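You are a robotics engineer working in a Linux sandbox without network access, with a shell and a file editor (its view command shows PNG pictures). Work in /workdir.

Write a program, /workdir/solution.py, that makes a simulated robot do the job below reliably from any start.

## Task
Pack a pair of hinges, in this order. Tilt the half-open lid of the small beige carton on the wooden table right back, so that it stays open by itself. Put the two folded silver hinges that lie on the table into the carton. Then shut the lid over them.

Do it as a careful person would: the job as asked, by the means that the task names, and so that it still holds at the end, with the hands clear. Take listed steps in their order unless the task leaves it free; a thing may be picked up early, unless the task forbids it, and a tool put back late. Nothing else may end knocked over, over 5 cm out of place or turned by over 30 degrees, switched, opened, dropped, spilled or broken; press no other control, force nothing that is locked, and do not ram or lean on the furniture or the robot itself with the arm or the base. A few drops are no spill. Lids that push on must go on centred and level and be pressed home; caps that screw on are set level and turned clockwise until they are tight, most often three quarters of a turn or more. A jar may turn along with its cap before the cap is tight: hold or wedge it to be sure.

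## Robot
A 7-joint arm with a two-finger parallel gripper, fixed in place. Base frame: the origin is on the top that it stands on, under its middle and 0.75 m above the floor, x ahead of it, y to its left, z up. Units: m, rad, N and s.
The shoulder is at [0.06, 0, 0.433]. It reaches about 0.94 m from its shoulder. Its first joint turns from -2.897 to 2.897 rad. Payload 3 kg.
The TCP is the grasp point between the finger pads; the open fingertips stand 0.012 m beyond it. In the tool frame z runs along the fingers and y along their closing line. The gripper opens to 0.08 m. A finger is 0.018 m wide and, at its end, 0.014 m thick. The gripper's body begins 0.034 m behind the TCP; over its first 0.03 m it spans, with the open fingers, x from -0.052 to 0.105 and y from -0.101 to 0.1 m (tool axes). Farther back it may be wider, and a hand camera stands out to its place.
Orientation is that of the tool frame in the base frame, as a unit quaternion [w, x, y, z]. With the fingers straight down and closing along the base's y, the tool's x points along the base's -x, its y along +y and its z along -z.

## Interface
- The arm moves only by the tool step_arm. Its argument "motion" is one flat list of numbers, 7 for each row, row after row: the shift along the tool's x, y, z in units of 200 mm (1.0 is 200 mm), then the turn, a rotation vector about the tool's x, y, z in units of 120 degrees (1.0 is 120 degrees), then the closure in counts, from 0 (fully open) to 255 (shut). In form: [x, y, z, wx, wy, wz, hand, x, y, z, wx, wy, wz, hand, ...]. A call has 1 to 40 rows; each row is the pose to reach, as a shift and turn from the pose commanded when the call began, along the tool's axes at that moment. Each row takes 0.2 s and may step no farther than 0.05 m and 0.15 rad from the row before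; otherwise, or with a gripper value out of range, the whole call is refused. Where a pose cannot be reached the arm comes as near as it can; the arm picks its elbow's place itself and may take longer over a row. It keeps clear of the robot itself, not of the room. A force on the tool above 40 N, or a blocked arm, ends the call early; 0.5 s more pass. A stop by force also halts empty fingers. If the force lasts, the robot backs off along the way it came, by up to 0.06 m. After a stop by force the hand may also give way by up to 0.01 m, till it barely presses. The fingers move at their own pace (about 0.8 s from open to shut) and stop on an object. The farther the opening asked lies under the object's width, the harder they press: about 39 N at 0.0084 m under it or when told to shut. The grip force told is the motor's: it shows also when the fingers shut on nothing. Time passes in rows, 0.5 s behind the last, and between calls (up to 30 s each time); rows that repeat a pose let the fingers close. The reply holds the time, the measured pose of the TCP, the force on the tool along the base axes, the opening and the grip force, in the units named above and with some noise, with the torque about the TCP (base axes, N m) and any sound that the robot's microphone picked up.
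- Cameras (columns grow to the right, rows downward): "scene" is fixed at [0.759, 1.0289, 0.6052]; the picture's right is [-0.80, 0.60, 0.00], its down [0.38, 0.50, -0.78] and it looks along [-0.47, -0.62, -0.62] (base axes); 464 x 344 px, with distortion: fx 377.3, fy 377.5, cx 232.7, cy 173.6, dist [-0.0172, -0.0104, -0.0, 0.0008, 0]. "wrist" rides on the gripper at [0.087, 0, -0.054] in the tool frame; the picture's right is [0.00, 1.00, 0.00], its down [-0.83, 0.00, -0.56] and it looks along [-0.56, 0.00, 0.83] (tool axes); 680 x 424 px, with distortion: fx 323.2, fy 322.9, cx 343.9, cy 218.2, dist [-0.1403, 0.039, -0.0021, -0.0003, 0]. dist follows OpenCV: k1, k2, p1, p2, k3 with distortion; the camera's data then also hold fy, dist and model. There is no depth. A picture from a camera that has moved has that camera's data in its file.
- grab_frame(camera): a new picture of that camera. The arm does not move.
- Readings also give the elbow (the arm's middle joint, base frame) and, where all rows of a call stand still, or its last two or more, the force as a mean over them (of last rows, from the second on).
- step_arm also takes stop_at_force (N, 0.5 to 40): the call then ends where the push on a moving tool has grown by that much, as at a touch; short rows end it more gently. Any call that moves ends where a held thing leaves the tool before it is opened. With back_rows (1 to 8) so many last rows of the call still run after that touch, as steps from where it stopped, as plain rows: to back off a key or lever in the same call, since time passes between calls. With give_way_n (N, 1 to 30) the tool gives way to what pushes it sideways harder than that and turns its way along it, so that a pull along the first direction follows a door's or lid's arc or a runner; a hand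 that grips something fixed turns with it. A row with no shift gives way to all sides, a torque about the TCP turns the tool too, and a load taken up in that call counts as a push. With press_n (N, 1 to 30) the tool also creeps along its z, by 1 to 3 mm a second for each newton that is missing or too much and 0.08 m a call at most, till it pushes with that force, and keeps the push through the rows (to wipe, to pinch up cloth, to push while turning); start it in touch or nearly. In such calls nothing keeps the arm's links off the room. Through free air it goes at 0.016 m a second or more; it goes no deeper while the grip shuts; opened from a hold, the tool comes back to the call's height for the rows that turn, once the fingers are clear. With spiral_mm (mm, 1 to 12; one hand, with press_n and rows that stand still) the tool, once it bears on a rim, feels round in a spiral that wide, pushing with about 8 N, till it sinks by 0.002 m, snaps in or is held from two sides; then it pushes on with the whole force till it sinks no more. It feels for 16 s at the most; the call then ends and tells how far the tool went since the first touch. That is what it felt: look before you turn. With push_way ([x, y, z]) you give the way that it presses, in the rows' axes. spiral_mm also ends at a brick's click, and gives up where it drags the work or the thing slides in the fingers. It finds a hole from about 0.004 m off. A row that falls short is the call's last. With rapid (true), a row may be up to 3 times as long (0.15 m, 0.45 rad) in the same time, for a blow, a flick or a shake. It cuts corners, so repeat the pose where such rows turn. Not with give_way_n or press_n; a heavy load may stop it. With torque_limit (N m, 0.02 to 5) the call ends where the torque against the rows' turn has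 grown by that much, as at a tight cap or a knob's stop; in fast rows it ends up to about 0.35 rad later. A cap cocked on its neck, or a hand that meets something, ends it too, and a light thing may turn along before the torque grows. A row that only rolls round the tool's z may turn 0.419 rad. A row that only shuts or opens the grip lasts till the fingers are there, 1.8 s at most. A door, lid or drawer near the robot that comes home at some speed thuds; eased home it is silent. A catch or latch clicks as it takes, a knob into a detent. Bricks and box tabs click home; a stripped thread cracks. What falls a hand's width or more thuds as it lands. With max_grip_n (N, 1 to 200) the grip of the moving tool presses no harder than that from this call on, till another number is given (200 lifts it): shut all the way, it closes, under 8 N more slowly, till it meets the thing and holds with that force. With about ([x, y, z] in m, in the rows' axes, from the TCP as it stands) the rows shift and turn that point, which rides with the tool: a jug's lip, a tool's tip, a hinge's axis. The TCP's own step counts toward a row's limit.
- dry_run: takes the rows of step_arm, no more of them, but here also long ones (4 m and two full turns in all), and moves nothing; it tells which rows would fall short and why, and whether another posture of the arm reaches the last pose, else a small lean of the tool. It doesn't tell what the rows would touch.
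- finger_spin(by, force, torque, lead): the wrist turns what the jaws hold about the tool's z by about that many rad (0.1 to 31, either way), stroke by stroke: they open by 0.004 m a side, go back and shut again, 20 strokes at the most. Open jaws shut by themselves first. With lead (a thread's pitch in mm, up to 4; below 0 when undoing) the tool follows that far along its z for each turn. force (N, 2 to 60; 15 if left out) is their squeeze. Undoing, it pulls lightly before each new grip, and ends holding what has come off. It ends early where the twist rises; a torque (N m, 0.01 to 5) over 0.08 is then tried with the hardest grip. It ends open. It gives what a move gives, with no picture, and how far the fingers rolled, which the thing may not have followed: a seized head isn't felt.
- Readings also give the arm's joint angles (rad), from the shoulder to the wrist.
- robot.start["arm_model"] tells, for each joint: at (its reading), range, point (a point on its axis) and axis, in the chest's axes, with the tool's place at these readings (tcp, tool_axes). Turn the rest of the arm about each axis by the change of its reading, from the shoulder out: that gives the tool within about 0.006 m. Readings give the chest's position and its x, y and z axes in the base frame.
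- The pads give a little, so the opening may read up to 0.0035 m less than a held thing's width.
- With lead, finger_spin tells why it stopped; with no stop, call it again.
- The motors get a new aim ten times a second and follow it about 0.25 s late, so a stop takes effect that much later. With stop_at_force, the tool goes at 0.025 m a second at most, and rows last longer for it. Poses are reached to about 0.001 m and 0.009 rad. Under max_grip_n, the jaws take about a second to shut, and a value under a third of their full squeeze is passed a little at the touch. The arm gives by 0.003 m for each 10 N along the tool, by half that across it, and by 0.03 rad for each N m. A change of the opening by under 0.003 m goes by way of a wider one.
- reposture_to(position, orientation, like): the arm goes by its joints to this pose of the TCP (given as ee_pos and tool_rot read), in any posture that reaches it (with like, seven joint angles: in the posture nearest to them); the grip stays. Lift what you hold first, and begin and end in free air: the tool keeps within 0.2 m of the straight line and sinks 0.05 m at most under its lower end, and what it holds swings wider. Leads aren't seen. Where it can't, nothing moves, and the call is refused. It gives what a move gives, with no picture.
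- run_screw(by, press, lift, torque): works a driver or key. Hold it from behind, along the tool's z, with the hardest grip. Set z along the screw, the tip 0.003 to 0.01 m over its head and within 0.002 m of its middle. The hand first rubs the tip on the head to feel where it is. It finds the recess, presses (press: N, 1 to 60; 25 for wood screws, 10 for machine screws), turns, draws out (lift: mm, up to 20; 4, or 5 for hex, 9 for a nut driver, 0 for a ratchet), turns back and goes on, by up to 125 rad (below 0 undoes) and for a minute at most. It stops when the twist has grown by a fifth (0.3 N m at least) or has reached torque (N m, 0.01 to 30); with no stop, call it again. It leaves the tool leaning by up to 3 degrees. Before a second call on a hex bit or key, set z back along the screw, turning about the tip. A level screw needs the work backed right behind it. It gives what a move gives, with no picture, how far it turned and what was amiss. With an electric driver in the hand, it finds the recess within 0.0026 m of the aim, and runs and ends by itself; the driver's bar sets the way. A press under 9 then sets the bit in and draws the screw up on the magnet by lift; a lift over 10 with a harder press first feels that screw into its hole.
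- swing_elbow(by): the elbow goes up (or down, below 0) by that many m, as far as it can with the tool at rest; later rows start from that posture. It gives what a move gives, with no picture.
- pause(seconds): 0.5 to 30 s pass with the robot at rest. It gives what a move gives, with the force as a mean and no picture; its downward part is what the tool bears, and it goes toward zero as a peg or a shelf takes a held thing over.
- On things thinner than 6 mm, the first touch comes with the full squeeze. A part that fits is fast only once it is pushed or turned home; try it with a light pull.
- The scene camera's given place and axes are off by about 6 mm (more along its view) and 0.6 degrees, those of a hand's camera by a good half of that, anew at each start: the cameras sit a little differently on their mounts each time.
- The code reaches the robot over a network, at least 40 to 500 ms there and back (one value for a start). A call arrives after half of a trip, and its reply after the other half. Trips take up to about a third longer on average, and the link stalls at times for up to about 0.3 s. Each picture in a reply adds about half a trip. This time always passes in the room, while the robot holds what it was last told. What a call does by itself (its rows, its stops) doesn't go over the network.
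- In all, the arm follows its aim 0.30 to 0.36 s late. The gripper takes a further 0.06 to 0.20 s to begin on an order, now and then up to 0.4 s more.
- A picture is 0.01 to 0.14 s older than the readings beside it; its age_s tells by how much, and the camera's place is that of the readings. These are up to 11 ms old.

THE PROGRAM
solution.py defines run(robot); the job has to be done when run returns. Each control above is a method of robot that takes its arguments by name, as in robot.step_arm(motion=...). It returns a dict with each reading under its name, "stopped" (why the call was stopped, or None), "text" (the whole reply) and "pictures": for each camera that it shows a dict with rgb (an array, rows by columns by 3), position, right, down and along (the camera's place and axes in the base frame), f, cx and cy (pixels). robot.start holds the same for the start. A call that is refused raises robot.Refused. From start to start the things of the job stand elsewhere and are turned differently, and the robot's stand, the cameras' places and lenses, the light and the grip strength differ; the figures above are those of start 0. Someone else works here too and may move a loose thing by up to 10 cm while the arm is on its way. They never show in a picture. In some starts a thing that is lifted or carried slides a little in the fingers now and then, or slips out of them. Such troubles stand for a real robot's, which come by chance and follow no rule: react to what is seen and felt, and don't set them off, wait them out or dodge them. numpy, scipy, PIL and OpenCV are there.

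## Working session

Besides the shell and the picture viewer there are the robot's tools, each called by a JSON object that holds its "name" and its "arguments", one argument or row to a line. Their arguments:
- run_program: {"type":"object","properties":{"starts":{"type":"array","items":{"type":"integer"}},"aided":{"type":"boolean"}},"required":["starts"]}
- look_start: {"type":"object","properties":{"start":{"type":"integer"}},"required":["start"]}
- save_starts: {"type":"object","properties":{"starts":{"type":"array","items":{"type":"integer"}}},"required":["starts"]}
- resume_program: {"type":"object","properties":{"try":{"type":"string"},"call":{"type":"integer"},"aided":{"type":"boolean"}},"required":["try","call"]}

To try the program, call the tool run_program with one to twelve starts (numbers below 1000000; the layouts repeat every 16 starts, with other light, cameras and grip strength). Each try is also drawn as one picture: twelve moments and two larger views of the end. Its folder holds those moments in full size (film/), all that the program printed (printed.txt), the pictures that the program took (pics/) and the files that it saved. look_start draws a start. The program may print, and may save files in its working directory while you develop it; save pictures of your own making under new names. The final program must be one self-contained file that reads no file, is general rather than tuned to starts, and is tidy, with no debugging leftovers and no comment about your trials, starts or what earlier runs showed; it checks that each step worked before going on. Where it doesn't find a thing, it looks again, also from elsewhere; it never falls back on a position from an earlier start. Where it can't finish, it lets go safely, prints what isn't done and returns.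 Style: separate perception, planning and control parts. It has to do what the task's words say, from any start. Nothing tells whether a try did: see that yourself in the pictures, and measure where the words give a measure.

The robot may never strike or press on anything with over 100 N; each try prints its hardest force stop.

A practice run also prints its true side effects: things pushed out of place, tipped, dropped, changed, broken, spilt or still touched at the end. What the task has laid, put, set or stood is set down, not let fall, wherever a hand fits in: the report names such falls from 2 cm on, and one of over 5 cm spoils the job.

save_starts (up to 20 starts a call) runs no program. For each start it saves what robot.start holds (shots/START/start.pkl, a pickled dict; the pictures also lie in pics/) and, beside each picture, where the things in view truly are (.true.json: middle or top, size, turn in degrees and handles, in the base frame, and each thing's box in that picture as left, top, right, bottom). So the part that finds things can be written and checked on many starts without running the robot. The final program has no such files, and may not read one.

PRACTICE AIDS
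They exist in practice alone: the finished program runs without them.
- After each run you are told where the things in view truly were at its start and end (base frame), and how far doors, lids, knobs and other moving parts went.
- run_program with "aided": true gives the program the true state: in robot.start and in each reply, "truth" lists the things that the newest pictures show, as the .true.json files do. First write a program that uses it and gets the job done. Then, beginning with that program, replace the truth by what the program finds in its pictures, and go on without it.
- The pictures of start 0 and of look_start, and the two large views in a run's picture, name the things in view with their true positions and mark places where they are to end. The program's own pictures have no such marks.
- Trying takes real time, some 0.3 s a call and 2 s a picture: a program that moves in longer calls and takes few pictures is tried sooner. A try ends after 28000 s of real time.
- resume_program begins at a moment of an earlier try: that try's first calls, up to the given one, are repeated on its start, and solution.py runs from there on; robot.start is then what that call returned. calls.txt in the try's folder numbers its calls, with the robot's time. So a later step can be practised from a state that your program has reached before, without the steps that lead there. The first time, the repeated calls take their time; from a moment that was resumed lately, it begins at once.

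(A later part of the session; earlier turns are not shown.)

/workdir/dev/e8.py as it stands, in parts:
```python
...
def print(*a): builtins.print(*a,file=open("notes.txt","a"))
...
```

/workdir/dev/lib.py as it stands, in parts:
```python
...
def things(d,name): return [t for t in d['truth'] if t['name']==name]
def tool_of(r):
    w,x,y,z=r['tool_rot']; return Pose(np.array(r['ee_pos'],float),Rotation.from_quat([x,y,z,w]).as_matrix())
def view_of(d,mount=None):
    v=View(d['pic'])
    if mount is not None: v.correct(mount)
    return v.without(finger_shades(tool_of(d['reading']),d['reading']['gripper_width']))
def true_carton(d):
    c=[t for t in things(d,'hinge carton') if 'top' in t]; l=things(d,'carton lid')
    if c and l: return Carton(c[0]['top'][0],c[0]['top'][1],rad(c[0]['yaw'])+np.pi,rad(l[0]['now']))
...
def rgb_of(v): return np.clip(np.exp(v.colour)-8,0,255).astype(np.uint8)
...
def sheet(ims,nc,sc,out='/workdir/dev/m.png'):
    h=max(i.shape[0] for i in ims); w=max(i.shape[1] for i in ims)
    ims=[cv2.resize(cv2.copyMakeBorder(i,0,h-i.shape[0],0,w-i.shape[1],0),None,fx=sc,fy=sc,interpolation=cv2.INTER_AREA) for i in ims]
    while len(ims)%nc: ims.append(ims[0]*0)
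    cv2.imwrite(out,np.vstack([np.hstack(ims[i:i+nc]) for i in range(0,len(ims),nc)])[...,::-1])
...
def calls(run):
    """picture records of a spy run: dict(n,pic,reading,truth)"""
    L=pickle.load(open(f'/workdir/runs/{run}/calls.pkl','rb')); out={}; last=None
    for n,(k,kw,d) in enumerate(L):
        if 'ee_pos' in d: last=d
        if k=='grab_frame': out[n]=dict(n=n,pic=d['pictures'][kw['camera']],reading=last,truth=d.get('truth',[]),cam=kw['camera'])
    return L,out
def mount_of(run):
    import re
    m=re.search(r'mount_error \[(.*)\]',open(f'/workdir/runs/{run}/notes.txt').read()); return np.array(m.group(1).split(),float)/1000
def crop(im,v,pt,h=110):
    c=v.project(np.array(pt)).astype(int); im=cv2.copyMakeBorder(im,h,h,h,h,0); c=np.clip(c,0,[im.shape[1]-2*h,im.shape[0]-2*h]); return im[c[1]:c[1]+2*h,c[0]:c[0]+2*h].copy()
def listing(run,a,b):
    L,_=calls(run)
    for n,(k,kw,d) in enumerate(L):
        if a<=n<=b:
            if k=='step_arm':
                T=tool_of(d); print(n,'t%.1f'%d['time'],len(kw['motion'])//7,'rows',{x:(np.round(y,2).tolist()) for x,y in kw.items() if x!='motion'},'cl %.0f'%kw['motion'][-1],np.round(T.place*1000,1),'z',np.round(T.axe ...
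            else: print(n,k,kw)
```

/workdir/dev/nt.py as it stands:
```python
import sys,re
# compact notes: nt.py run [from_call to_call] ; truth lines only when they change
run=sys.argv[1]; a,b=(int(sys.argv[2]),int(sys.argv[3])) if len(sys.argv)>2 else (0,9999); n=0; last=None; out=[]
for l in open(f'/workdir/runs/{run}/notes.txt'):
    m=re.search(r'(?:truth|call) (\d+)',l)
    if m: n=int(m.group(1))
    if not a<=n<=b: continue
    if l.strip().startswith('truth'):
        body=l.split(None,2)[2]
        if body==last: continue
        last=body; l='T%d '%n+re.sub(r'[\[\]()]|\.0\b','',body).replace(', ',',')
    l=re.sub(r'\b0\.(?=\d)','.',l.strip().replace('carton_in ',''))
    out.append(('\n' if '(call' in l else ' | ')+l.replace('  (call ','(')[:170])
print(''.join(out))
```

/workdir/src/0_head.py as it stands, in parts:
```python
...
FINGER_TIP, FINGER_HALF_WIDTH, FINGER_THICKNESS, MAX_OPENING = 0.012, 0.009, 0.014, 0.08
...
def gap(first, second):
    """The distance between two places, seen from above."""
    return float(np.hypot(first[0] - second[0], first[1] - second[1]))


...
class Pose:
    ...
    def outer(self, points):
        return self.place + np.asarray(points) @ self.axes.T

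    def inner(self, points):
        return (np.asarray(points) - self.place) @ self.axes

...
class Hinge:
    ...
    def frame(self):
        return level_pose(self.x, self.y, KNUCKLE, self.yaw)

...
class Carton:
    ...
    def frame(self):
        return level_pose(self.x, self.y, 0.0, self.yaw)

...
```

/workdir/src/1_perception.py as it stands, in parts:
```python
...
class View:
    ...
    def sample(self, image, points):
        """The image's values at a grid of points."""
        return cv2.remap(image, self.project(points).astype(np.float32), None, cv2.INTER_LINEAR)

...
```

```bash
cd /workdir; python dev/nt.py 020_start8 33 150 | cut -c1-520; echo ====; python dev/nt.py 020_start1 30 200 | cut -c1-700
```

```text
 | T33 .458,.392,45 150 .588,.647,.003,42,0,.293,.221,.003,9,0 | C(.4590,.3915,45.5,lid 151.0)
sight_hinge(35, t=89) | C(.4596,.3920,45.0,lid 150.0)
pick(37, t=93) | ! call 45 stopped in row 4: the force on the tool changed by as much as was aske [-.9, .7, .8] | touch_down .000346 | T49 .458,.392,45 150 .588,.647,.003,43,0,.293,.221,.003,9,0
lay_in(49, t=114)
DROP at 10 of 10 (call 50) | ! call 51 stopped in row 9: the held thing left the tool; the commanded pose is  [.8, -.4, .6]
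let_go(51, t=119)
sight_hinge(52, t=121) | T55 .458,.392,45 150 .466,.552,.007,113,155,.293,.221,.003,9,0 152.5 | C(.4599,.3911,44.9,lid 150.0) | inspect H(.4651,.5525,113.3 gape 30 roof 0)
fold(61, t=140) | touch_down .000545 | touch_down .0005
sight_hinge(66, t=155) | T68 .458,.392,45 150 .464,.551,.003,113,180,.293,.221,.003,9,0 | C(.4590,.3924,45.7,lid 150.0) | inspect H(.4640,.5519,113.3)
pick(74, t=172) | touch_down .000519 | T85 .458,.392,45 150 .465,.551,.003,113,180,.293,.221,.003,9,0
lay_in(85, t=189) | T88 .458,.392,45 150 .455,.389,.084,47,144,.293,.221,.003,9,0 174.5 | follow [P(.0260,.0002,.0176 p10) .806] | C(.4590,.3915,45.3,lid 150.0) | ! call 92 stopped in row 13: the force on the tool changed by as much as was ask [.3, .9, .8] | touch_down .00141 | T93 .458,.392,45 150 .454,.386,.026,46,145,.293,.221,.003,9,0 175 | follow [P(.0258,.0008,.0180 p13) .558] | C(.4590,.3919,45.1,lid 150.0)
release(93, t=206) | T97 .458,.391,45 150 .458,.391,.004,46,180,.293,.221,.003,9,0 | C(.4590,.3911,45.2,lid 150.0) | steel_on [.00137 0]
sight_hinge(97, t=214) | None
pick(99, t=218) | ! call 105 stopped in row 4: the force on the tool changed by as much as was aske [.3, .1, -.1] | touch_down .000119
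lay_in(109, t=233) | ! call 111 stopped in row 4: the held thing left the tool; the commanded pose is  [-.3, .0, .1]
let_go(111, t=237)
sight_hinge(112, t=238) | T114 .458,.391,45 150 .458,.391,.004,46,180,.288,.269,.008,176,124 111.6 | None | inspect H(.2879,.2660,176.9 gape 70 roof 1)
fold(120, t=254) | touch_down .0016
sight_hinge(127, t=276) | T129 .458,.391,45 150 .458,.391,.004,46,180,.288,.277,.003,177,0 | None | inspect H(.2890,.2772,176.4)
pick(135, t=290) | ! call 142 stopped in row 4: the force on the tool changed by as much as was aske [.7, -.2, .5] | touch_down .000619
lay_in(146, t=307) | ! call 148 stopped in row 7: the held thing left the tool; the commanded pose is  [-.3, .2, -.1]
let_go(148, t=312)
sight_hinge(149, t=313)
====
 | T32 .388,.32,45 148.8 .561,.489,.003,156,0,.27,.301,.003,35,0 | C(.3883,.3187,45.3,lid 150.8)
sight_hinge(34, t=92) | C(.3890,.3195,44.3,lid 150.0)
pick(36, t=99) | touch_down .000519 | T48 .388,.32,45 148.8 .56,.488,.003,155,0,.27,.301,.003,35,0
lay_in(48, t=123)
DROP at 10 of 15 (call 49)
let_go(52, t=133)
sight_hinge(53, t=134) | T55 .388,.32,45 148.8 .457,.384,.003,155,180,.27,.301,.003,35,0 | C(.3883,.3183,45.0,lid 150.0) | inspect H(.4574,.3839,155.2)
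pick(61, t=152) | touch_down .000221
lay_in(72, t=177) | T75 .388,.32,45 148.8 .386,.316,.082,45,154,.27,.301,.003,35,0 | follow [P(.0271,.0005,.0265 p24) .855] | C(.3878,.3190,44.8,lid 150.0) | touch_down .000306 | T79 .388,.32,45 148.8 .386,.317,.022,45,153,.27,.301,.003,35,0 | follow [P(.0269,.0004,.0258 p25) .906] | C(.3879,.3188,44.8,lid 150.0)
release(79, t=194) | T83 .388,.32,45 148.8 .388,.32,.004,45,180,.27,.301,.003,35,0 | C(.3877,.3186,44.9,lid 150.0) | steel_on [.00138 0]
sight_hinge(83, t=203) | None | inspect H(.2702,.2994,35.2)
pick(91, t=220) | ! call 98 stopped in row 4: the force on the tool changed by as much as was aske [-.9, -.3, .5] | touch_down .000261 | T102 .388,.32,45 148.8 .388,.32,.004,45,180,.271,.3,.003,36,0
lay_in(102, t=244) | ! call 104 stopped in row 8: the held thing left the tool; the commanded pose is  [-.1, -.3, .8]
let_go(104, t=251)
sight_hinge(105, t=252) | T108 .387,.321,46 148.8 .389,.32,.004,45,180,.377,.312,.026,28,138 137.3 | C(.3868,.3190,46.7,lid 150.0)
feel_in_carton(108, t=261) | C(.3866,.3197,46.3,lid 150.0) | steel_on [.000736 5.87e-05] | ! call 114 stopped in row 9: the force on the tool changed by as much as was aske [1.0, .1, 3.9] | touch_down .0141
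shut_lid(115, t=277) | T117 .386,.32,46 148.8 .387,.319,.004,45,180,.376,.313,.02,41,163 | C(.3860,.3187,46.2,lid 150.2) | C(.3860,.3184,46.2,lid 150.0) | ! call 128 stopped in row 3: the force on the tool passed its limit at 44 N (the  [1.0, .0, 3.1]
let_go(128, t=309)
shut_lid(129, t=311) | T131 .382,.322,45 23.9 .384,.321,.004,44,180,.373,.316,.019,39,164 | C(.3818,.3206,45.5,lid 25.2) | C(.3815,.3205,45.5,lid 25.2) | ! call 137 stopped in row 6: the force on the tool passed its limit at 40 N (the  [1.4, .3, 1.5]
let_go(137, t=331)
shut_lid(138, t=333) | T140 .381,.322,46 23.1 .383,.321,.004,44,180,.373,.317,.019,40,164 | C(.3812,.3211,45.8,lid 23.9) | C(.3812,.3206,45.9,lid 23.9) | ! call 146 stopped in row 7: the force on the tool passed its limit at 40 N (the  [-.8, -1.9, 4.6]
let_go(146, t=353)
shut_lid(147, t=355) | T149 .381,.323,46 22.9 .382,.321,.004,44,180,.373,.317,.019,40,164 | C(.3804,.3214,46.0,lid 24.1) | C(.3802,.3214,46.0,lid 24.1) | ! call 156 stopped in row 8: the force on the tool passed its limit at 40 N (the  [-.9, -4.4, 10.7]
let_go(156, t=377)
shut_lid(157, t=379) | T159 .38,.323,46 22.8 .382,.321,.004,44,180,.372,.318,.019,40,164 | C(.3796,.3215,45.9,lid 23.9) | C(.3794,.3212,45.9,lid 23.9) | ! call 168 stopped in row 3: the force on the tool changed by as much as was aske [-.6, -.4, .4] | touch_down .00255
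let_go(168, t=403)
```

```bash
cd /workdir; cat > dev/picks.py <<'E'
exec(open('/workdir/dev/lib.py').read())
for f in sorted(glob.glob(f'runs/{sys.argv[1]}*/calls.pkl')):
    run=f.split('/')[1]
    L,P=calls(run)
    for n,(k,kw,d) in enumerate(L):
        if k=='step_arm' and n+1 in P and 0.017<d['gripper_width']<0.025 and kw['motion'][-1]>250 and kw.get('max_grip_n')==200 and d['ee_pos'][2]<0.03:
            T=tool_of(d); tip=min(T.outer([[x,0,FINGER_TIP] for x in (-.009,.009)])[:,2])
            h=min(things(P[n+1],'butt hinge'),key=lambda t:gap(t['centre'],T.place),default=None); l=min(things(P[n+1],'hinge leaf'),key=lambda t:gap(t['centre'],T.place),default=None)
            out=''
            for j in range(n+1,min(n+14,len(L))):
                s=L[j][2].get('stopped') or ''
                if 'left the tool' in s: out='SLIP at +%d %s/%d t+%.1f z %.3f'%(j-n,s[:17],len(L[j][1]['motion'])//7,L[j][2]['time']-d['time'],L[j][2]['ee_pos'][2]); break
            print(run,n,'tip %.1f'%(tip*1000),'lean %.0f'%(np.degrees(np.arcsin(T.axes[2,0]))),'w',d['gripper_width'],d['gripper_force'],'Fz',d['contact_force'][2],'tilt',h and h['tilt'],'leaf',l and l['now'],h and np.round(T.inner(h['centre'])*1000,1),out)
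E
python dev/picks.py 020
```

```text
Traceback (most recent call last):
  File "/workdir/dev/picks.py", line 1, in <module>
    exec(open('/workdir/dev/lib.py').read())
    ~~~~^^^^^^^^^^^^^^^^^^^^^^^^^^^^^^^^^^^^
  File "<string>", line 2, in <module>
  File "<string>", line 13, in <module>
  File "scipy/linalg/_cythonized_array_utils.pyx", line 11, in init scipy.linalg._cythonized_array_utils
  File "/workdir/dev/nt.py", line 4, in <module>
    for l in open(f'/workdir/runs/{run}/notes.txt'):
             ~~~~^^^^^^^^^^^^^^^^^^^^^^^^^^^^^^^^^^
FileNotFoundError: [Errno 2] No such file or directory: '/workdir/runs/020/notes.txt'
```

```bash
cd /workdir; mv dev/nt.py dev/notes.py; python dev/picks.py 020; cat > /tmp/a.py <<'E'
exec(open('/workdir/dev/lib.py').read())
listing('020_start8',44,52); listing('020_start8',105,112); listing('020_start1',98,105)
E
python /tmp/a.py | cut -c1-190
```

```text
020_start1 47 tip 0.4 lean 10 w 0.0206 26.7 Fz 4.4 tilt 0 leaf 180.0 [28.6  0.1 15.7] 
020_start1 71 tip 0.3 lean 25 w 0.0208 26.3 Fz 3.1 tilt 180 leaf 180.0 [26.5 -0.1 25.5] 
020_start1 101 tip 0.3 lean 5 w 0.0208 26.3 Fz 3.2 tilt 0 leaf 179.8 [29.  -0.2 12.5] SLIP at +3 stopped in row 8:/8 t+6.6 z 0.111
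020_start11 48 tip 0.2 lean 10 w 0.0204 42.8 Fz 4.4 tilt 0 leaf 180.0 [28.6 -0.2 15.7] SLIP at +8 stopped in row 11/13 t+14.8 z 0.059
020_start11 82 tip 0.2 lean 10 w 0.0206 42.3 Fz 4.0 tilt 0 leaf 179.8 [25.9 -0.3 15.4] 
020_start15 49 tip 0.3 lean 10 w 0.0208 31.1 Fz 3.2 tilt 0 leaf 180.0 [27.6 -0.1 15.5] 
020_start15 76 tip 0.4 lean 10 w 0.0208 31.5 Fz 3.1 tilt 0 leaf 180.0 [27.  -0.5 15.6] 
020_start3 47 tip 0.4 lean 10 w 0.0205 43.0 Fz 2.4 tilt 0 leaf 179.7 [27.1 -0.4 15.7] 
020_start3 73 tip 0.3 lean 10 w 0.0203 42.7 Fz 3.9 tilt 0 leaf 179.8 [26.4  0.  15.6] 
020_start4 51 tip 0.4 lean 20 w 0.0206 37.6 Fz 3.4 tilt 0 leaf 179.9 [26.4 -0.2 22.4] 
020_start4 73 tip 0.3 lean 10 w 0.0203 37.7 Fz 3.9 tilt 0 leaf 180.0 [27.7  0.2 15.8] 
020_start4 97 tip 0.2 lean 10 w 0.02 39.0 Fz 3.4 tilt 0 leaf 178.6 [25.5 -0.4 15.3] SLIP at +5 stopped in row 3:/4 t+10.1 z 0.105
020_start8 48 tip 0.4 lean 20 w 0.0206 37.7 Fz 2.7 tilt 0 leaf 180.0 [25.4 -0.1 21.8] SLIP at +3 stopped in row 9:/9 t+5.0 z 0.103
020_start8 84 tip 0.4 lean 10 w 0.0202 37.9 Fz 3.3 tilt 180 leaf 180.0 [28.   0.  15.9] 
020_start8 108 tip 0.1 lean 10 w 0.0204 38.0 Fz 3.8 tilt 0 leaf 180.0 [28.4  0.6 15.6] SLIP at +3 stopped in row 4:/10 t+4.3 z 0.089
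020_start8 145 tip 0.3 lean 10 w 0.0203 38.5 Fz 2.8 tilt 0 leaf 179.9 [28.1 -0.5 15.8] SLIP at +3 stopped in row 7:/16 t+4.6 z 0.094
44 t106.8 2 rows {} cl 140 [564.6 625.8  23. ] z [ 0.25  0.23 -0.94] F [0.2, 0.2, -0.5] w 0.0359 0.0 
45 t108.9 4 rows {'stop_at_force': 6} cl 140 [565.9 625.4  14.7] z [ 0.25  0.23 -0.94] F [-0.9, 0.7, 0.8] w 0.0359 0.1 stopped in row 4: the force on the tool 
46 t111.1 7 rows {'press_n': 3, 'push_way': [-0.34, 0.0, 0.94]} cl 140 [565.6 625.9  14.6] z [ 0.25  0.23 -0.94] F [-1.1, -1.5, 3.6] w 0.0359 0.7 
47 t112.6 2 rows {'max_grip_n': 200} cl 201 [564.9 626.   14.8] z [ 0.25  0.23 -0.94] F [0.9, -0.2, 2.1] w 0.0208 22.4 
48 t114.3 4 rows {'max_grip_n': 200} cl 255 [564.9 625.9  14.8] z [ 0.25  0.23 -0.94] F [0.7, -0.4, 2.7] w 0.0206 37.7 
49 grab_frame {'camera': 'wrist'}
50 t116.4 4 rows {} cl 255 [564.3 625.7  33.1] z [ 0.25  0.23 -0.94] F [-0.8, -0.1, 0.0] w 0.0206 38.0 
51 t119.3 9 rows {} cl 255 [490.6 467.8 103.4] z [ 0.02  0.02 -1.  ] F [0.8, -0.4, 0.6] w 0.0 30.4 stopped in row 9: the held thing left th
52 t120.8 3 rows {'max_grip_n': 200} cl 255 [489.5 468.2 122.1] z [ 0.02  0.02 -1.  ] F [0.3, -0.3, -0.8] w 0.0 30.3 
105 t227.5 4 rows {'stop_at_force': 6} cl 140 [323.2 225.4  13.5] z [-0.17 -0.03 -0.99] F [0.3, 0.1, -0.1] w 0.0363 0.1 stopped in row 4: the force on the tool 
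106 t229.7 7 rows {'press_n': 3, 'push_way': [-0.17, -0.0, 0.99]} cl 140 [323.2 225.4  13.5] z [-0.17 -0.03 -0.99] F [-1.0, 0.6, 2.6] w 0.0363 0.2 
107 t231.2 2 rows {'max_grip_n': 200} cl 201 [323.3 225.4  13.5] z [-0.17 -0.03 -0.99] F [-0.1, -0.1, 4.0] w 0.0209 23.2 
108 t232.8 4 rows {'max_grip_n': 200} cl 255 [323.3 225.4  13.5] z [-0.17 -0.03 -0.99] F [-0.8, -0.3, 3.8] w 0.0204 38.0 
109 grab_frame {'camera': 'wrist'}
110 t235.0 4 rows {} cl 255 [322.9 225.3  33.5] z [-0.17 -0.03 -0.99] F [-0.2, 0.6, -1.0] w 0.0204 38.4 
111 t237.1 10 rows {} cl 255 [330.5 234.6  89. ] z [-0.14 -0.01 -0.99] F [-0.3, 0.0, 0.1] w 0.0001 29.9 stopped in row 4: the held thing left th
112 t238.5 3 rows {'max_grip_n': 200} cl 255 [330.  233.2 108.7] z [-0.15 -0.01 -0.99] F [0.4, 0.4, 0.0] w 0.0001 30.5 
98 t238.1 4 rows {'stop_at_force': 6} cl 140 [247.2 282.4  13. ] z [ 0.06  0.05 -1.  ] F [-0.9, -0.3, 0.5] w 0.0356 0.1 stopped in row 4: the force on the tool 
99 t240.5 7 rows {'press_n': 3, 'push_way': [-0.08, 0.0, 1.0]} cl 140 [246.9 282.5  13. ] z [ 0.07  0.05 -1.  ] F [0.0, -0.4, 2.4] w 0.0356 0.0 
100 t242.3 2 rows {'max_grip_n': 200} cl 201 [246.9 282.3  13. ] z [ 0.07  0.05 -1.  ] F [0.1, -0.1, 2.1] w 0.0206 18.1 
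101 t244.1 4 rows {'max_grip_n': 200} cl 255 [246.8 282.4  13. ] z [ 0.07  0.05 -1.  ] F [0.2, 0.1, 3.2] w 0.0208 26.3 
102 grab_frame {'camera': 'wrist'}
103 t246.7 4 rows {} cl 255 [246.4 283.1  31.6] z [ 0.07  0.05 -1.  ] F [-0.1, 0.8, 0.0] w 0.0208 26.7 
104 t250.7 8 rows {} cl 255 [374.2 306.3 111. ] z [-0.26 -0.26 -0.93] F [-0.1, -0.3, 0.8] w 0.0 21.2 stopped in row 8: the held thing left th
105 t252.3 3 rows {'max_grip_n': 200} cl 255 [374.4 306.8 131. ] z [-0.26 -0.26 -0.93] F [0.0, -0.1, -0.2] w 0.0 20.9 
```

```bash
cd /workdir; cat > dev/inhand.py <<'E'
exec(open('/workdir/dev/lib.py').read())
for f in sorted(sum((glob.glob(f'runs/{a}*/calls.pkl') for a in sys.argv[1:]),[])):
    run=f.split('/')[1]
    L,P=calls(run); first=None; line=''
    for n,(k,kw,d) in enumerate(L):
        if k=='step_arm':
            if 'left the tool' in (d['stopped'] or ''): line+=' SLIP t+%.0f'%(d['time']-t0)
            if not 0.017<d['gripper_width']<0.025 or kw['motion'][-1]<250:
                if first is not None: print(line)
                first=None
        if n in P and P[n]['cam']=='wrist':
            r=P[n]['reading']; T=tool_of(r)
            if 0.017<r['gripper_width']<0.025 and r['gripper_force']>10 and things(P[n],'butt hinge'):
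                h=min(things(P[n],'butt hinge'),key=lambda t:np.linalg.norm(T.outer([.028,0,.016])-t['centre'])); l=min(things(P[n],'hinge leaf'),key=lambda t:np.linalg.norm(T.outer([.028,0,.016])-t['centre']),default=None)
                c=T.inner(h['centre'])*1000
                if first is None: first=c; t0=r['time']; line='%s %d lean %.0f:'%(run,n,np.degrees(np.arcsin(T.axes[2,0])))
                else: line+=' | t+%.0f dx %.0f dz %.0f leaf %s'%(r['time']-t0,(c-first)[0],(c-first)[2],l and round(l['now']))
E
python dev/inhand.py 018 019 020 | cut -c1-200
```

```text
018_start12 42 lean 10: | t+7 dx 0 dz 1 leaf 180 | t+18 dx -0 dz 0 leaf 180
018_start12 79 lean 10: | t+7 dx 0 dz 1 leaf 180 | t+18 dx -0 dz 0 leaf 179
018_start5 46 lean 10: | t+8 dx 0 dz 1 leaf 176 | t+17 dx 0 dz 0 leaf 176
018_start5 78 lean 25: | t+5 dx -1 dz 1 leaf 176 | t+14 dx -1 dz 1 leaf 175
018_start6 49 lean 15: | t+7 dx 0 dz 1 leaf 176 | t+15 dx -0 dz 1 leaf 174
018_start6 77 lean 10: | t+7 dx -0 dz 1 leaf 180 | t+15 dx -0 dz 0 leaf 180
018_start9 44 lean 10: | t+8 dx -0 dz 0 leaf 180 | t+18 dx 1 dz 1 leaf 180
018_start9 76 lean 25: SLIP t+6
019_start0 45 lean 10: | t+6 dx -0 dz 0 leaf 180 | t+17 dx 0 dz 1 leaf 179
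019_start0 69 lean 20: | t+6 dx -0 dz 0 leaf 179 | t+16 dx -0 dz 0 leaf 179
019_start11 47 lean 10: SLIP t+2
019_start11 68 lean 10: | t+6 dx 0 dz 1 leaf 180 | t+14 dx -1 dz 1 leaf 180
019_start11 90 lean 10: SLIP t+5
019_start13 61 lean 10: | t+5 dx 0 dz 0 leaf 179 | t+13 dx 0 dz 0 leaf 178
019_start13 83 lean -0: | t+6 dx -0 dz 0 leaf 180 | t+16 dx -0 dz 1 leaf 180
019_start14 48 lean 9: | t+8 dx -0 dz 3 leaf 170 | t+18 dx -1 dz 3 leaf 172
019_start14 70 lean 10: SLIP t+2
019_start14 104 lean 10: | t+7 dx 1 dz 1 leaf 180 | t+14 dx -0 dz 0 leaf 180
019_start15 49 lean 10: | t+6 dx -1 dz 0 leaf 180 | t+16 dx 0 dz 0 leaf 180
019_start15 74 lean 10: SLIP t+2
019_start15 108 lean -0: | t+7 dx -0 dz 0 leaf 180 | t+18 dx -1 dz 1 leaf 180 | t+28 dx -1 dz 1 leaf 180 | t+40 dx -0 dz 1 leaf 180 | t+52 dx -1 dz 1 leaf 180
019_start15 170 lean 0: | t+7 dx -0 dz 0 leaf 180 | t+18 dx -0 dz 1 leaf 180 | t+30 dx -0 dz 0 leaf 180
019_start15 215 lean -0: | t+7 dx 0 dz 1 leaf 180
019_start15 247 lean 0: | t+7 dx 0 dz 0 leaf 180 | t+18 dx -0 dz 0 leaf 180
019_start15 285 lean -0: | t+7 dx -0 dz 2 leaf 174 | t+15 dx 0 dz 1 leaf 173
019_start3 47 lean 10: | t+7 dx 1 dz 0 leaf 179 | t+17 dx 1 dz -0 leaf 178
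019_start3 70 lean 10: | t+6 dx 1 dz 1 leaf 180 | t+18 dx 0 dz -1 leaf 180
019_start4 46 lean 20: | t+6 dx -0 dz 0 leaf 180 | t+14 dx -1 dz -0 leaf 180
019_start4 68 lean 10: | t+7 dx -1 dz 1 leaf 180 | t+15 dx -1 dz 1 leaf 180
019_start7 44 lean 10: | t+8 dx -0 dz -0 leaf 180 | t+17 dx -0 dz 1 leaf 180
019_start7 68 lean 15: | t+7 dx -0 dz 1 leaf 171 | t+14 dx 0 dz 1 leaf 173
020_start1 48 lean 10:
020_start1 72 lean 25: | t+7 dx -1 dz 0 leaf 180 | t+17 dx -0 dz 1 leaf 180
020_start1 102 lean 5: SLIP t+7
020_start11 49 lean 10: | t+6 dx 0 dz 1 leaf 180 SLIP t+15
020_start11 83 lean 10:
020_start15 50 lean 10:
020_start15 77 lean 10: | t+8 dx -0 dz 0 leaf 180 | t+18 dx 0 dz 1 leaf 180
020_start3 48 lean 10: | t+7 dx 0 dz 0 leaf 179 | t+18 dx -0 dz 0 leaf 179
020_start3 74 lean 10:
020_start4 52 lean 20: | t+6 dx 0 dz 0 leaf 180 | t+14 dx 0 dz 0 leaf 180
020_start4 74 lean 10:
020_start4 98 lean 10: | t+6 dx -0 dz 1 leaf 171 SLIP t+10
020_start8 49 lean 20: SLIP t+5
020_start8 85 lean 10: | t+7 dx -1 dz 1 leaf 174 | t+17 dx -1 dz 1 leaf 175
020_start8 109 lean 10: SLIP t+4
020_start8 146 lean 10: SLIP t+5
```

```bash
cd /workdir; python dev/notes.py 020_start8 149 215 | cut -c1-420; echo ===; python dev/notes.py 020_start11 48 125 | cut -c1-520; echo ===; python dev/notes.py 020_start15 49 125 | cut -c1-520;  echo ===; python dev/notes.py 020_start4 73 145 | cut -c1-520
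```

```text
sight_hinge(149, t=313) | T151 .458,.391,45 150 .458,.391,.004,46,180,.291,.406,.002,0,160 39.8 | None | inspect H(.2918,.3989,179.6 gape 137 roof 1)
fold(157, t=330) | touch_down .0009
sight_hinge(163, t=350) | T165 .458,.391,45 150 .458,.391,.004,46,180,.291,.411,.002,2,178 13.8 | C(.4574,.3912,44.9,lid 150.0) | inspect H(.2924,.4036,1.7 gape 171 roof 0)
fold(172, t=370) | touch_down .0005
sight_hinge(181, t=395) | T183 .458,.391,45 150 .458,.391,.004,46,180,.291,.412,.002,1,177 15.4 | C(.4570,.3909,45.5,lid 150.0) | inspect H(.2911,.4047,1.3 gape 170 roof 0)
fold(189, t=410) | touch_down .0009
sight_hinge(195, t=432) | T197 .458,.391,45 150 .458,.391,.004,46,180,.291,.39,.003,3,180 4.9 | C(.4573,.3913,45.3,lid 150.0) | inspect H(.2925,.3830,3.3 gape 169 roof 0)
fold(204, t=452) | touch_down .0004
sight_hinge(212, t=476) | T214 .458,.391,45 150 .458,.391,.004,46,180,.29,.391,.003,4,180 3 | C(.4577,.3910,44.6,lid 150.0)
===
 | T49 .419,.358,44 150 .657,.472,.003,43,0,.372,.417,.003,86,0
lay_in(49, t=104) | T52 .419,.358,44 150 .657,.472,.003,43,0,.414,.356,.085,45,32 | follow [P(.0271,-.0008,.0177 p9) .826] | C(.4198,.3585,44.4,lid 150.0) | ! call 56 stopped in row 11: the held thing left the tool; the commanded pose is [.8, .2, -.1] | touch_down .00844 | T59 .419,.359,44 150 .657,.472,.003,43,0,.418,.364,.004,44,0 86.8
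let_go(59, t=122)
sight_hinge(60, t=123) | C(.4206,.3574,43.9,lid 150.0)
feel_in_carton(62, t=126) | C(.4199,.3586,43.3,lid 150.0) | steel_on [.00156 0] | touch_down .000519
sight_hinge(69, t=142) | C(.4218,.3580,45.5,lid 150.0)
pick(71, t=146) | touch_down .000419 | T83 .419,.359,44 150 .656,.473,.003,43,0,.418,.364,.004,44,0 86.8
lay_in(83, t=166)
DROP at 9 of 10 (call 84)
let_go(87, t=174)
sight_hinge(88, t=176) | T91 .419,.359,44 150 .439,.375,.02,44,25,.418,.363,.004,44,0 86.8 | C(.4204,.3577,44.1,lid 150.0)
feel_in_carton(91, t=183) | C(.4202,.3587,43.3,lid 150.0) | steel_on [.00206 1.14e-05] | ! call 98 stopped in row 10: the force on the tool changed by as much as was ask [.6, -.2, 3.1] | touch_down .0134
shut_lid(99, t=199) | C(.4202,.3586,43.7,lid 151.4) | C(.4203,.3583,44.0,lid 150.0) | ! call 112 stopped in row 3: the force on the tool changed by as much as was aske [-.8, -1.9, 7.0] | touch_down .0111
shut_lid(112, t=226) | T114 .419,.361,44 29.2 .433,.377,.019,51,23,.418,.365,.004,44,0 86.8 | C(.4200,.3612,43.5,lid 28.1) | C(.4191,.3607,43.4,lid 28.1)
===
 | T50 .551,-.046,1 150 .809,.026,.003,71,0,.272,-.017,.003,167,0
lay_in(50, t=110)
DROP at 8 of 10 (call 51)
let_go(54, t=119)
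sight_hinge(55, t=121) | T57 .554,-.046,0 150 .809,.026,.003,71,0,.473,-.035,.017,173,22 | C(.5537,-.0456,1.0,lid 150.0) | inspect None
feel_in_carton(63, t=137) | C(.5536,-.0453,.6,lid 150.0) | steel_on [4.12e-05 9.33e-05]
sight_hinge(65, t=142) | C(.5559,-.0457,.2,lid 150.0)
pick(67, t=147) | touch_down .000419 | T77 .554,-.046,0 150 .807,.027,.003,71,0,.473,-.035,.017,173,22
lay_in(77, t=166) | T80 .554,-.046,0 150 .551,-.046,.084,179,32,.473,-.035,.017,173,22 | follow [P(.0272,.0012,.0166 p8) .801] | C(.5538,-.0452,.4,lid 150.0) | touch_down -.00042 | T85 .554,-.046,0 150 .548,-.047,.025,1,34,.473,-.035,.017,173,22 | follow [P(.0243,.0010,.0194 p-4) .449] | C(.5536,-.0455,.2,lid 150.0)
release(85, t=184) | T89 .554,-.046,0 150 .555,-.047,.004,1,0,.473,-.035,.016,173,22 | C(.5536,-.0455,.6,lid 150.0) | steel_on [.00138 9.25e-05]
sight_hinge(89, t=192) | C(.5532,-.0457,1.1,lid 150.0)
feel_in_carton(91, t=195) | C(.5535,-.0455,.5,lid 150.0) | steel_on [.00137 .000108] | ! call 98 stopped in row 13: the force on the tool changed by as much as was ask [-.6, -.3, 2.9] | touch_down .00362
find_hinges(99, t=213) | T101 .555,-.046,0 150 .555,-.047,.004,1,0,.473,-.035,.016,173,22 | ! call 103 reposture_to [.735, .072, -.335, 1.969, -.648, 1.534, -.909] [] | C(.5535,-.0466,1.1,lid 150.0) | hinges_on_table [H(.5544,-.0419,1.7) H(.4722,-.0295,2.5)]
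sight_hinge(105, t=227) | C(.5541,-.0458,1.0,lid 150.0)
feel_in_carton(107, t=234) | C(.5538,-.0456,.6,lid 150.0) | steel_on [.00137 9.17e-05] | touch_down 3.47e-18
find_hinges(114, t=250) | C(.5533,-.0464,1.6,lid 150.0) | hinges_on_table [H(.5547,-.0416,1.1) H(.4723,-.0291,3.3)]
sight_hinge(118, t=258) | C(.5532,-.0459,.9,lid 150.0)
feel_in_carton(120, t=266) | C(.5539,-.0453,.5,lid 150.0) | steel_on [.00138 .000111] | touch_down -.0007
===
 | T74 .419,.363,43 150 .419,.361,.004,44,0,.28,.111,.003,135,0
lay_in(74, t=169)
DROP at 11 of 19 (call 75)
let_go(78, t=178)
sight_hinge(79, t=180) | T81 .419,.363,43 150 .419,.361,.004,44,0,.343,.241,.003,6,0 | None | inspect H(.3444,.2403,6.3)
pick(87, t=195) | touch_down .000619 | T98 .419,.363,43 150 .419,.361,.004,44,0,.343,.242,.003,6,0
lay_in(98, t=217) | T101 .419,.363,43 150 .419,.361,.004,44,0,.421,.364,.087,42,27 170.7 | follow [P(.0267,-.0001,.0164 p12) .912] | C(.4207,.3634,43.7,lid 150.0) | ! call 102 stopped in row 3: the held thing left the tool; the commanded pose is  [.2, -.9, .3]
let_go(102, t=227)
sight_hinge(103, t=228) | T106 .419,.364,40 150 .422,.361,.004,40,0,.411,.355,.027,133,95 122.1 | C(.4204,.3619,41.3,lid 150.0)
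feel_in_carton(106, t=236) | C(.4203,.3629,40.8,lid 150.0) | steel_on [.00161 3.64e-05] | ! call 112 stopped in row 3: the force on the tool changed by as much as was aske [2.0, -.2, 2.8] | touch_down .0292
shut_lid(113, t=250) | T115 .418,.363,40 150 .421,.361,.004,40,0,.41,.356,.027,145,99 127 | C(.4190,.3629,40.8,lid 151.8) | C(.4193,.3627,40.8,lid 150.0)
let_go(121, t=273)
shut_lid(122, t=275) | T124 .41,.372,44 41.5 .413,.37,.004,43,0,.404,.364,.027,126,93 125.9 | C(.4113,.3715,44.0,lid 40.5) | C(.4114,.3719,44.0,lid 41.0) | C(.4114,.3718,44.0,lid 41.0) | ! call 135 stopped in row 3: the force on the tool changed by as much as was aske [-.3, -.1, 1.2] | touch_down .00255
shut_lid(135, t=306) | T137 .409,.374,43 -0 .413,.372,.004,43,0,.405,.371,.015,46,139 135 | C(.4108,.3735,43.5,lid .0)
let_go(139, t=313)
```

```bash
cd /workdir; cat > /tmp/a.py <<'E'
exec(open('/workdir/dev/lib.py').read())
ims=[]
for run,n,pt in (('020_start8',183,(.291,.405,0)),('020_start11',62,(.419,.359,.02)),('020_start11',64,(.419,.359,.02)),('020_start11',93,(.419,.359,.02)),('020_start15',65,(.51,-.04,.02)),('020_start15',57,(.51,-.04,.02)),('020_start4',108,(.419,.364,.02)),('020_start4',115,(.419,.364,.02)),('020_start1',110,(.387,.32,.02)),('020_start1',117,(.387,.32,.02)),('018_start9',84,(.562,.5,.02)),('020_start8',187,(.291,.405,0))):
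    L,P=calls(run); n=min((k for k in P if P[k]['cam']=='wrist'),key=lambda k:abs(k-n)); v=view_of(P[n],mount_of(run)); im=cv2.resize(crop(rgb_of(v),v,pt,110),None,fx=1.5,fy=1.5); cv2.putText(im,f'{run} {n}',(5,15),0,0.5,(255,255,0)); ims.append(im)
sheet(ims,4,1)
E
python /tmp/a.py
```

```text
(no output)
```

View /workdir/dev/m.png

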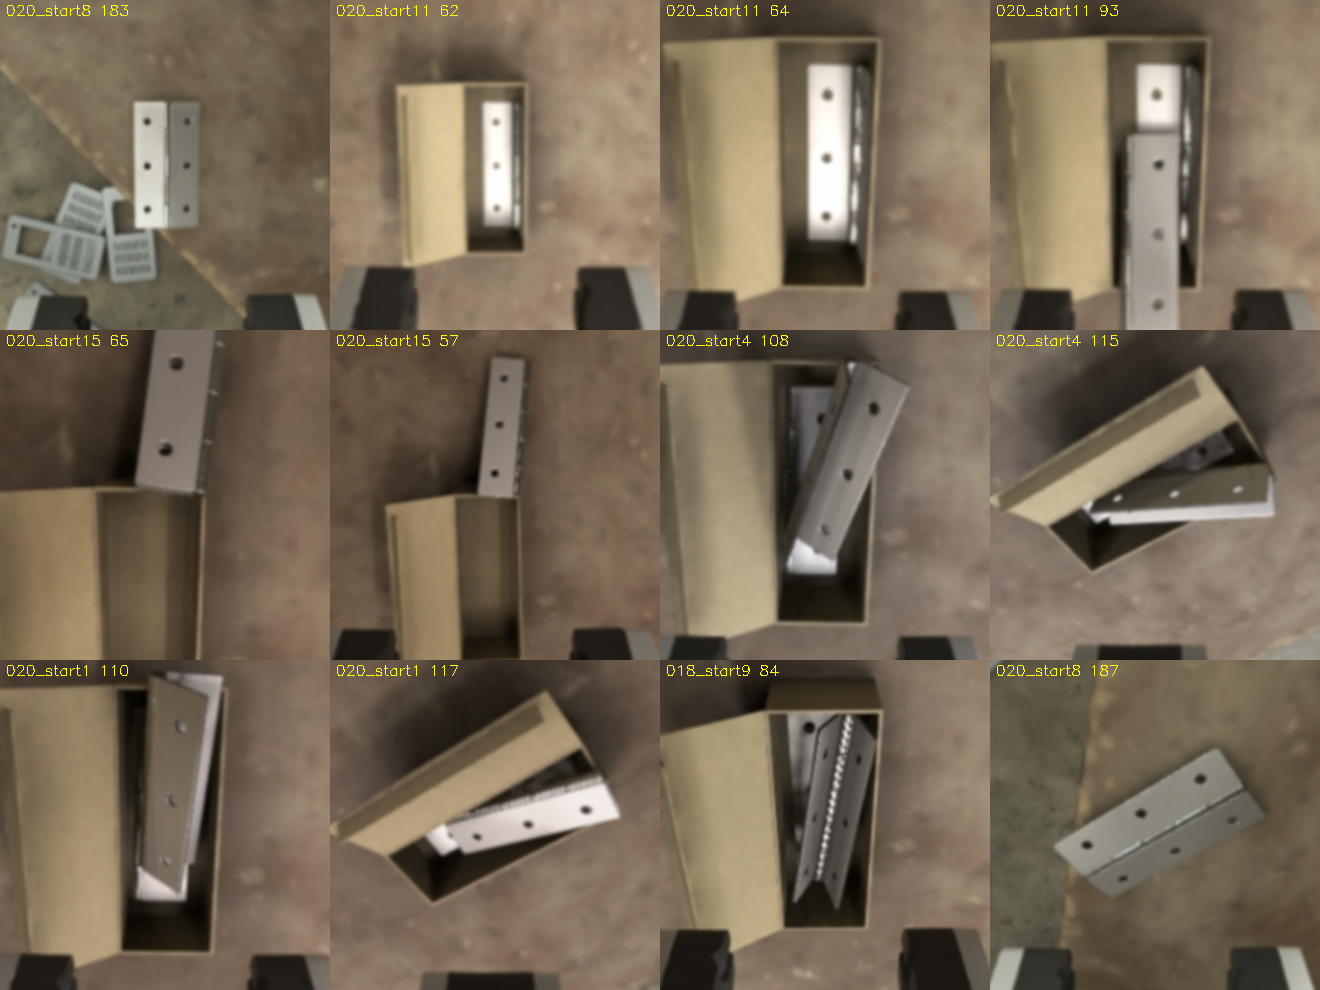

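```bash
cd /workdir; cat > /tmp/a.py <<'E'
exec(open('/workdir/dev/lib.py').read())
ims=[]
for s in range(16):
    run=sorted(glob.glob(f'runs/0*_start{s}/calls.pkl'))[-1].split('/')[1]; L,P=calls(run)
    d=P[sorted(n for n in P if P[n]['cam']=='wrist')[1]]; d0=P[sorted(n for n in P if P[n]['cam']=='wrist')[0]]; c=true_carton(d0); v=view_of(d,mount_of(run))
    xs,ys=np.meshgrid(np.arange(-.42,.42,.0025),np.arange(.2,-.3,-.0025))
    pts=c.frame.outer(np.stack([xs,ys,0*xs],-1)); im=v.sample(rgb_of(v),pts)
    print(s,[np.round(c.frame.inner(t['centre'])[:2]*100).tolist() for t in things(d0,'butt hinge')])
    ims.append(im)
sheet(ims,4,1)
E
python /tmp/a.py
```

```text
0 [[32.0, 7.0], [2.0, 9.0]]
1 [[24.0, -0.0], [-10.0, 7.0]]
2 [[14.0, 7.0], [-27.0, 6.0]]
3 [[24.0, -2.0], [2.0, 12.0]]
4 [[9.0, -3.0], [-27.0, -7.0]]
5 [[13.0, 6.0], [1.0, -8.0]]
6 [[35.0, 14.0], [-8.0, -0.0]]
7 [[-2.0, 7.0], [-22.0, 11.0]]
8 [[27.0, 9.0], [-24.0, -0.0]]
9 [[11.0, -1.0], [-37.0, 11.0]]
10 [[1.0, 14.0], [-12.0, 4.0]]
11 [[25.0, -8.0], [1.0, 8.0]]
12 [[19.0, -9.0], [-25.0, 6.0]]
13 [[22.0, -3.0], [0.0, 7.0]]
14 [[19.0, 7.0], [-14.0, -6.0]]
15 [[26.0, 8.0], [-28.0, 3.0]]
```

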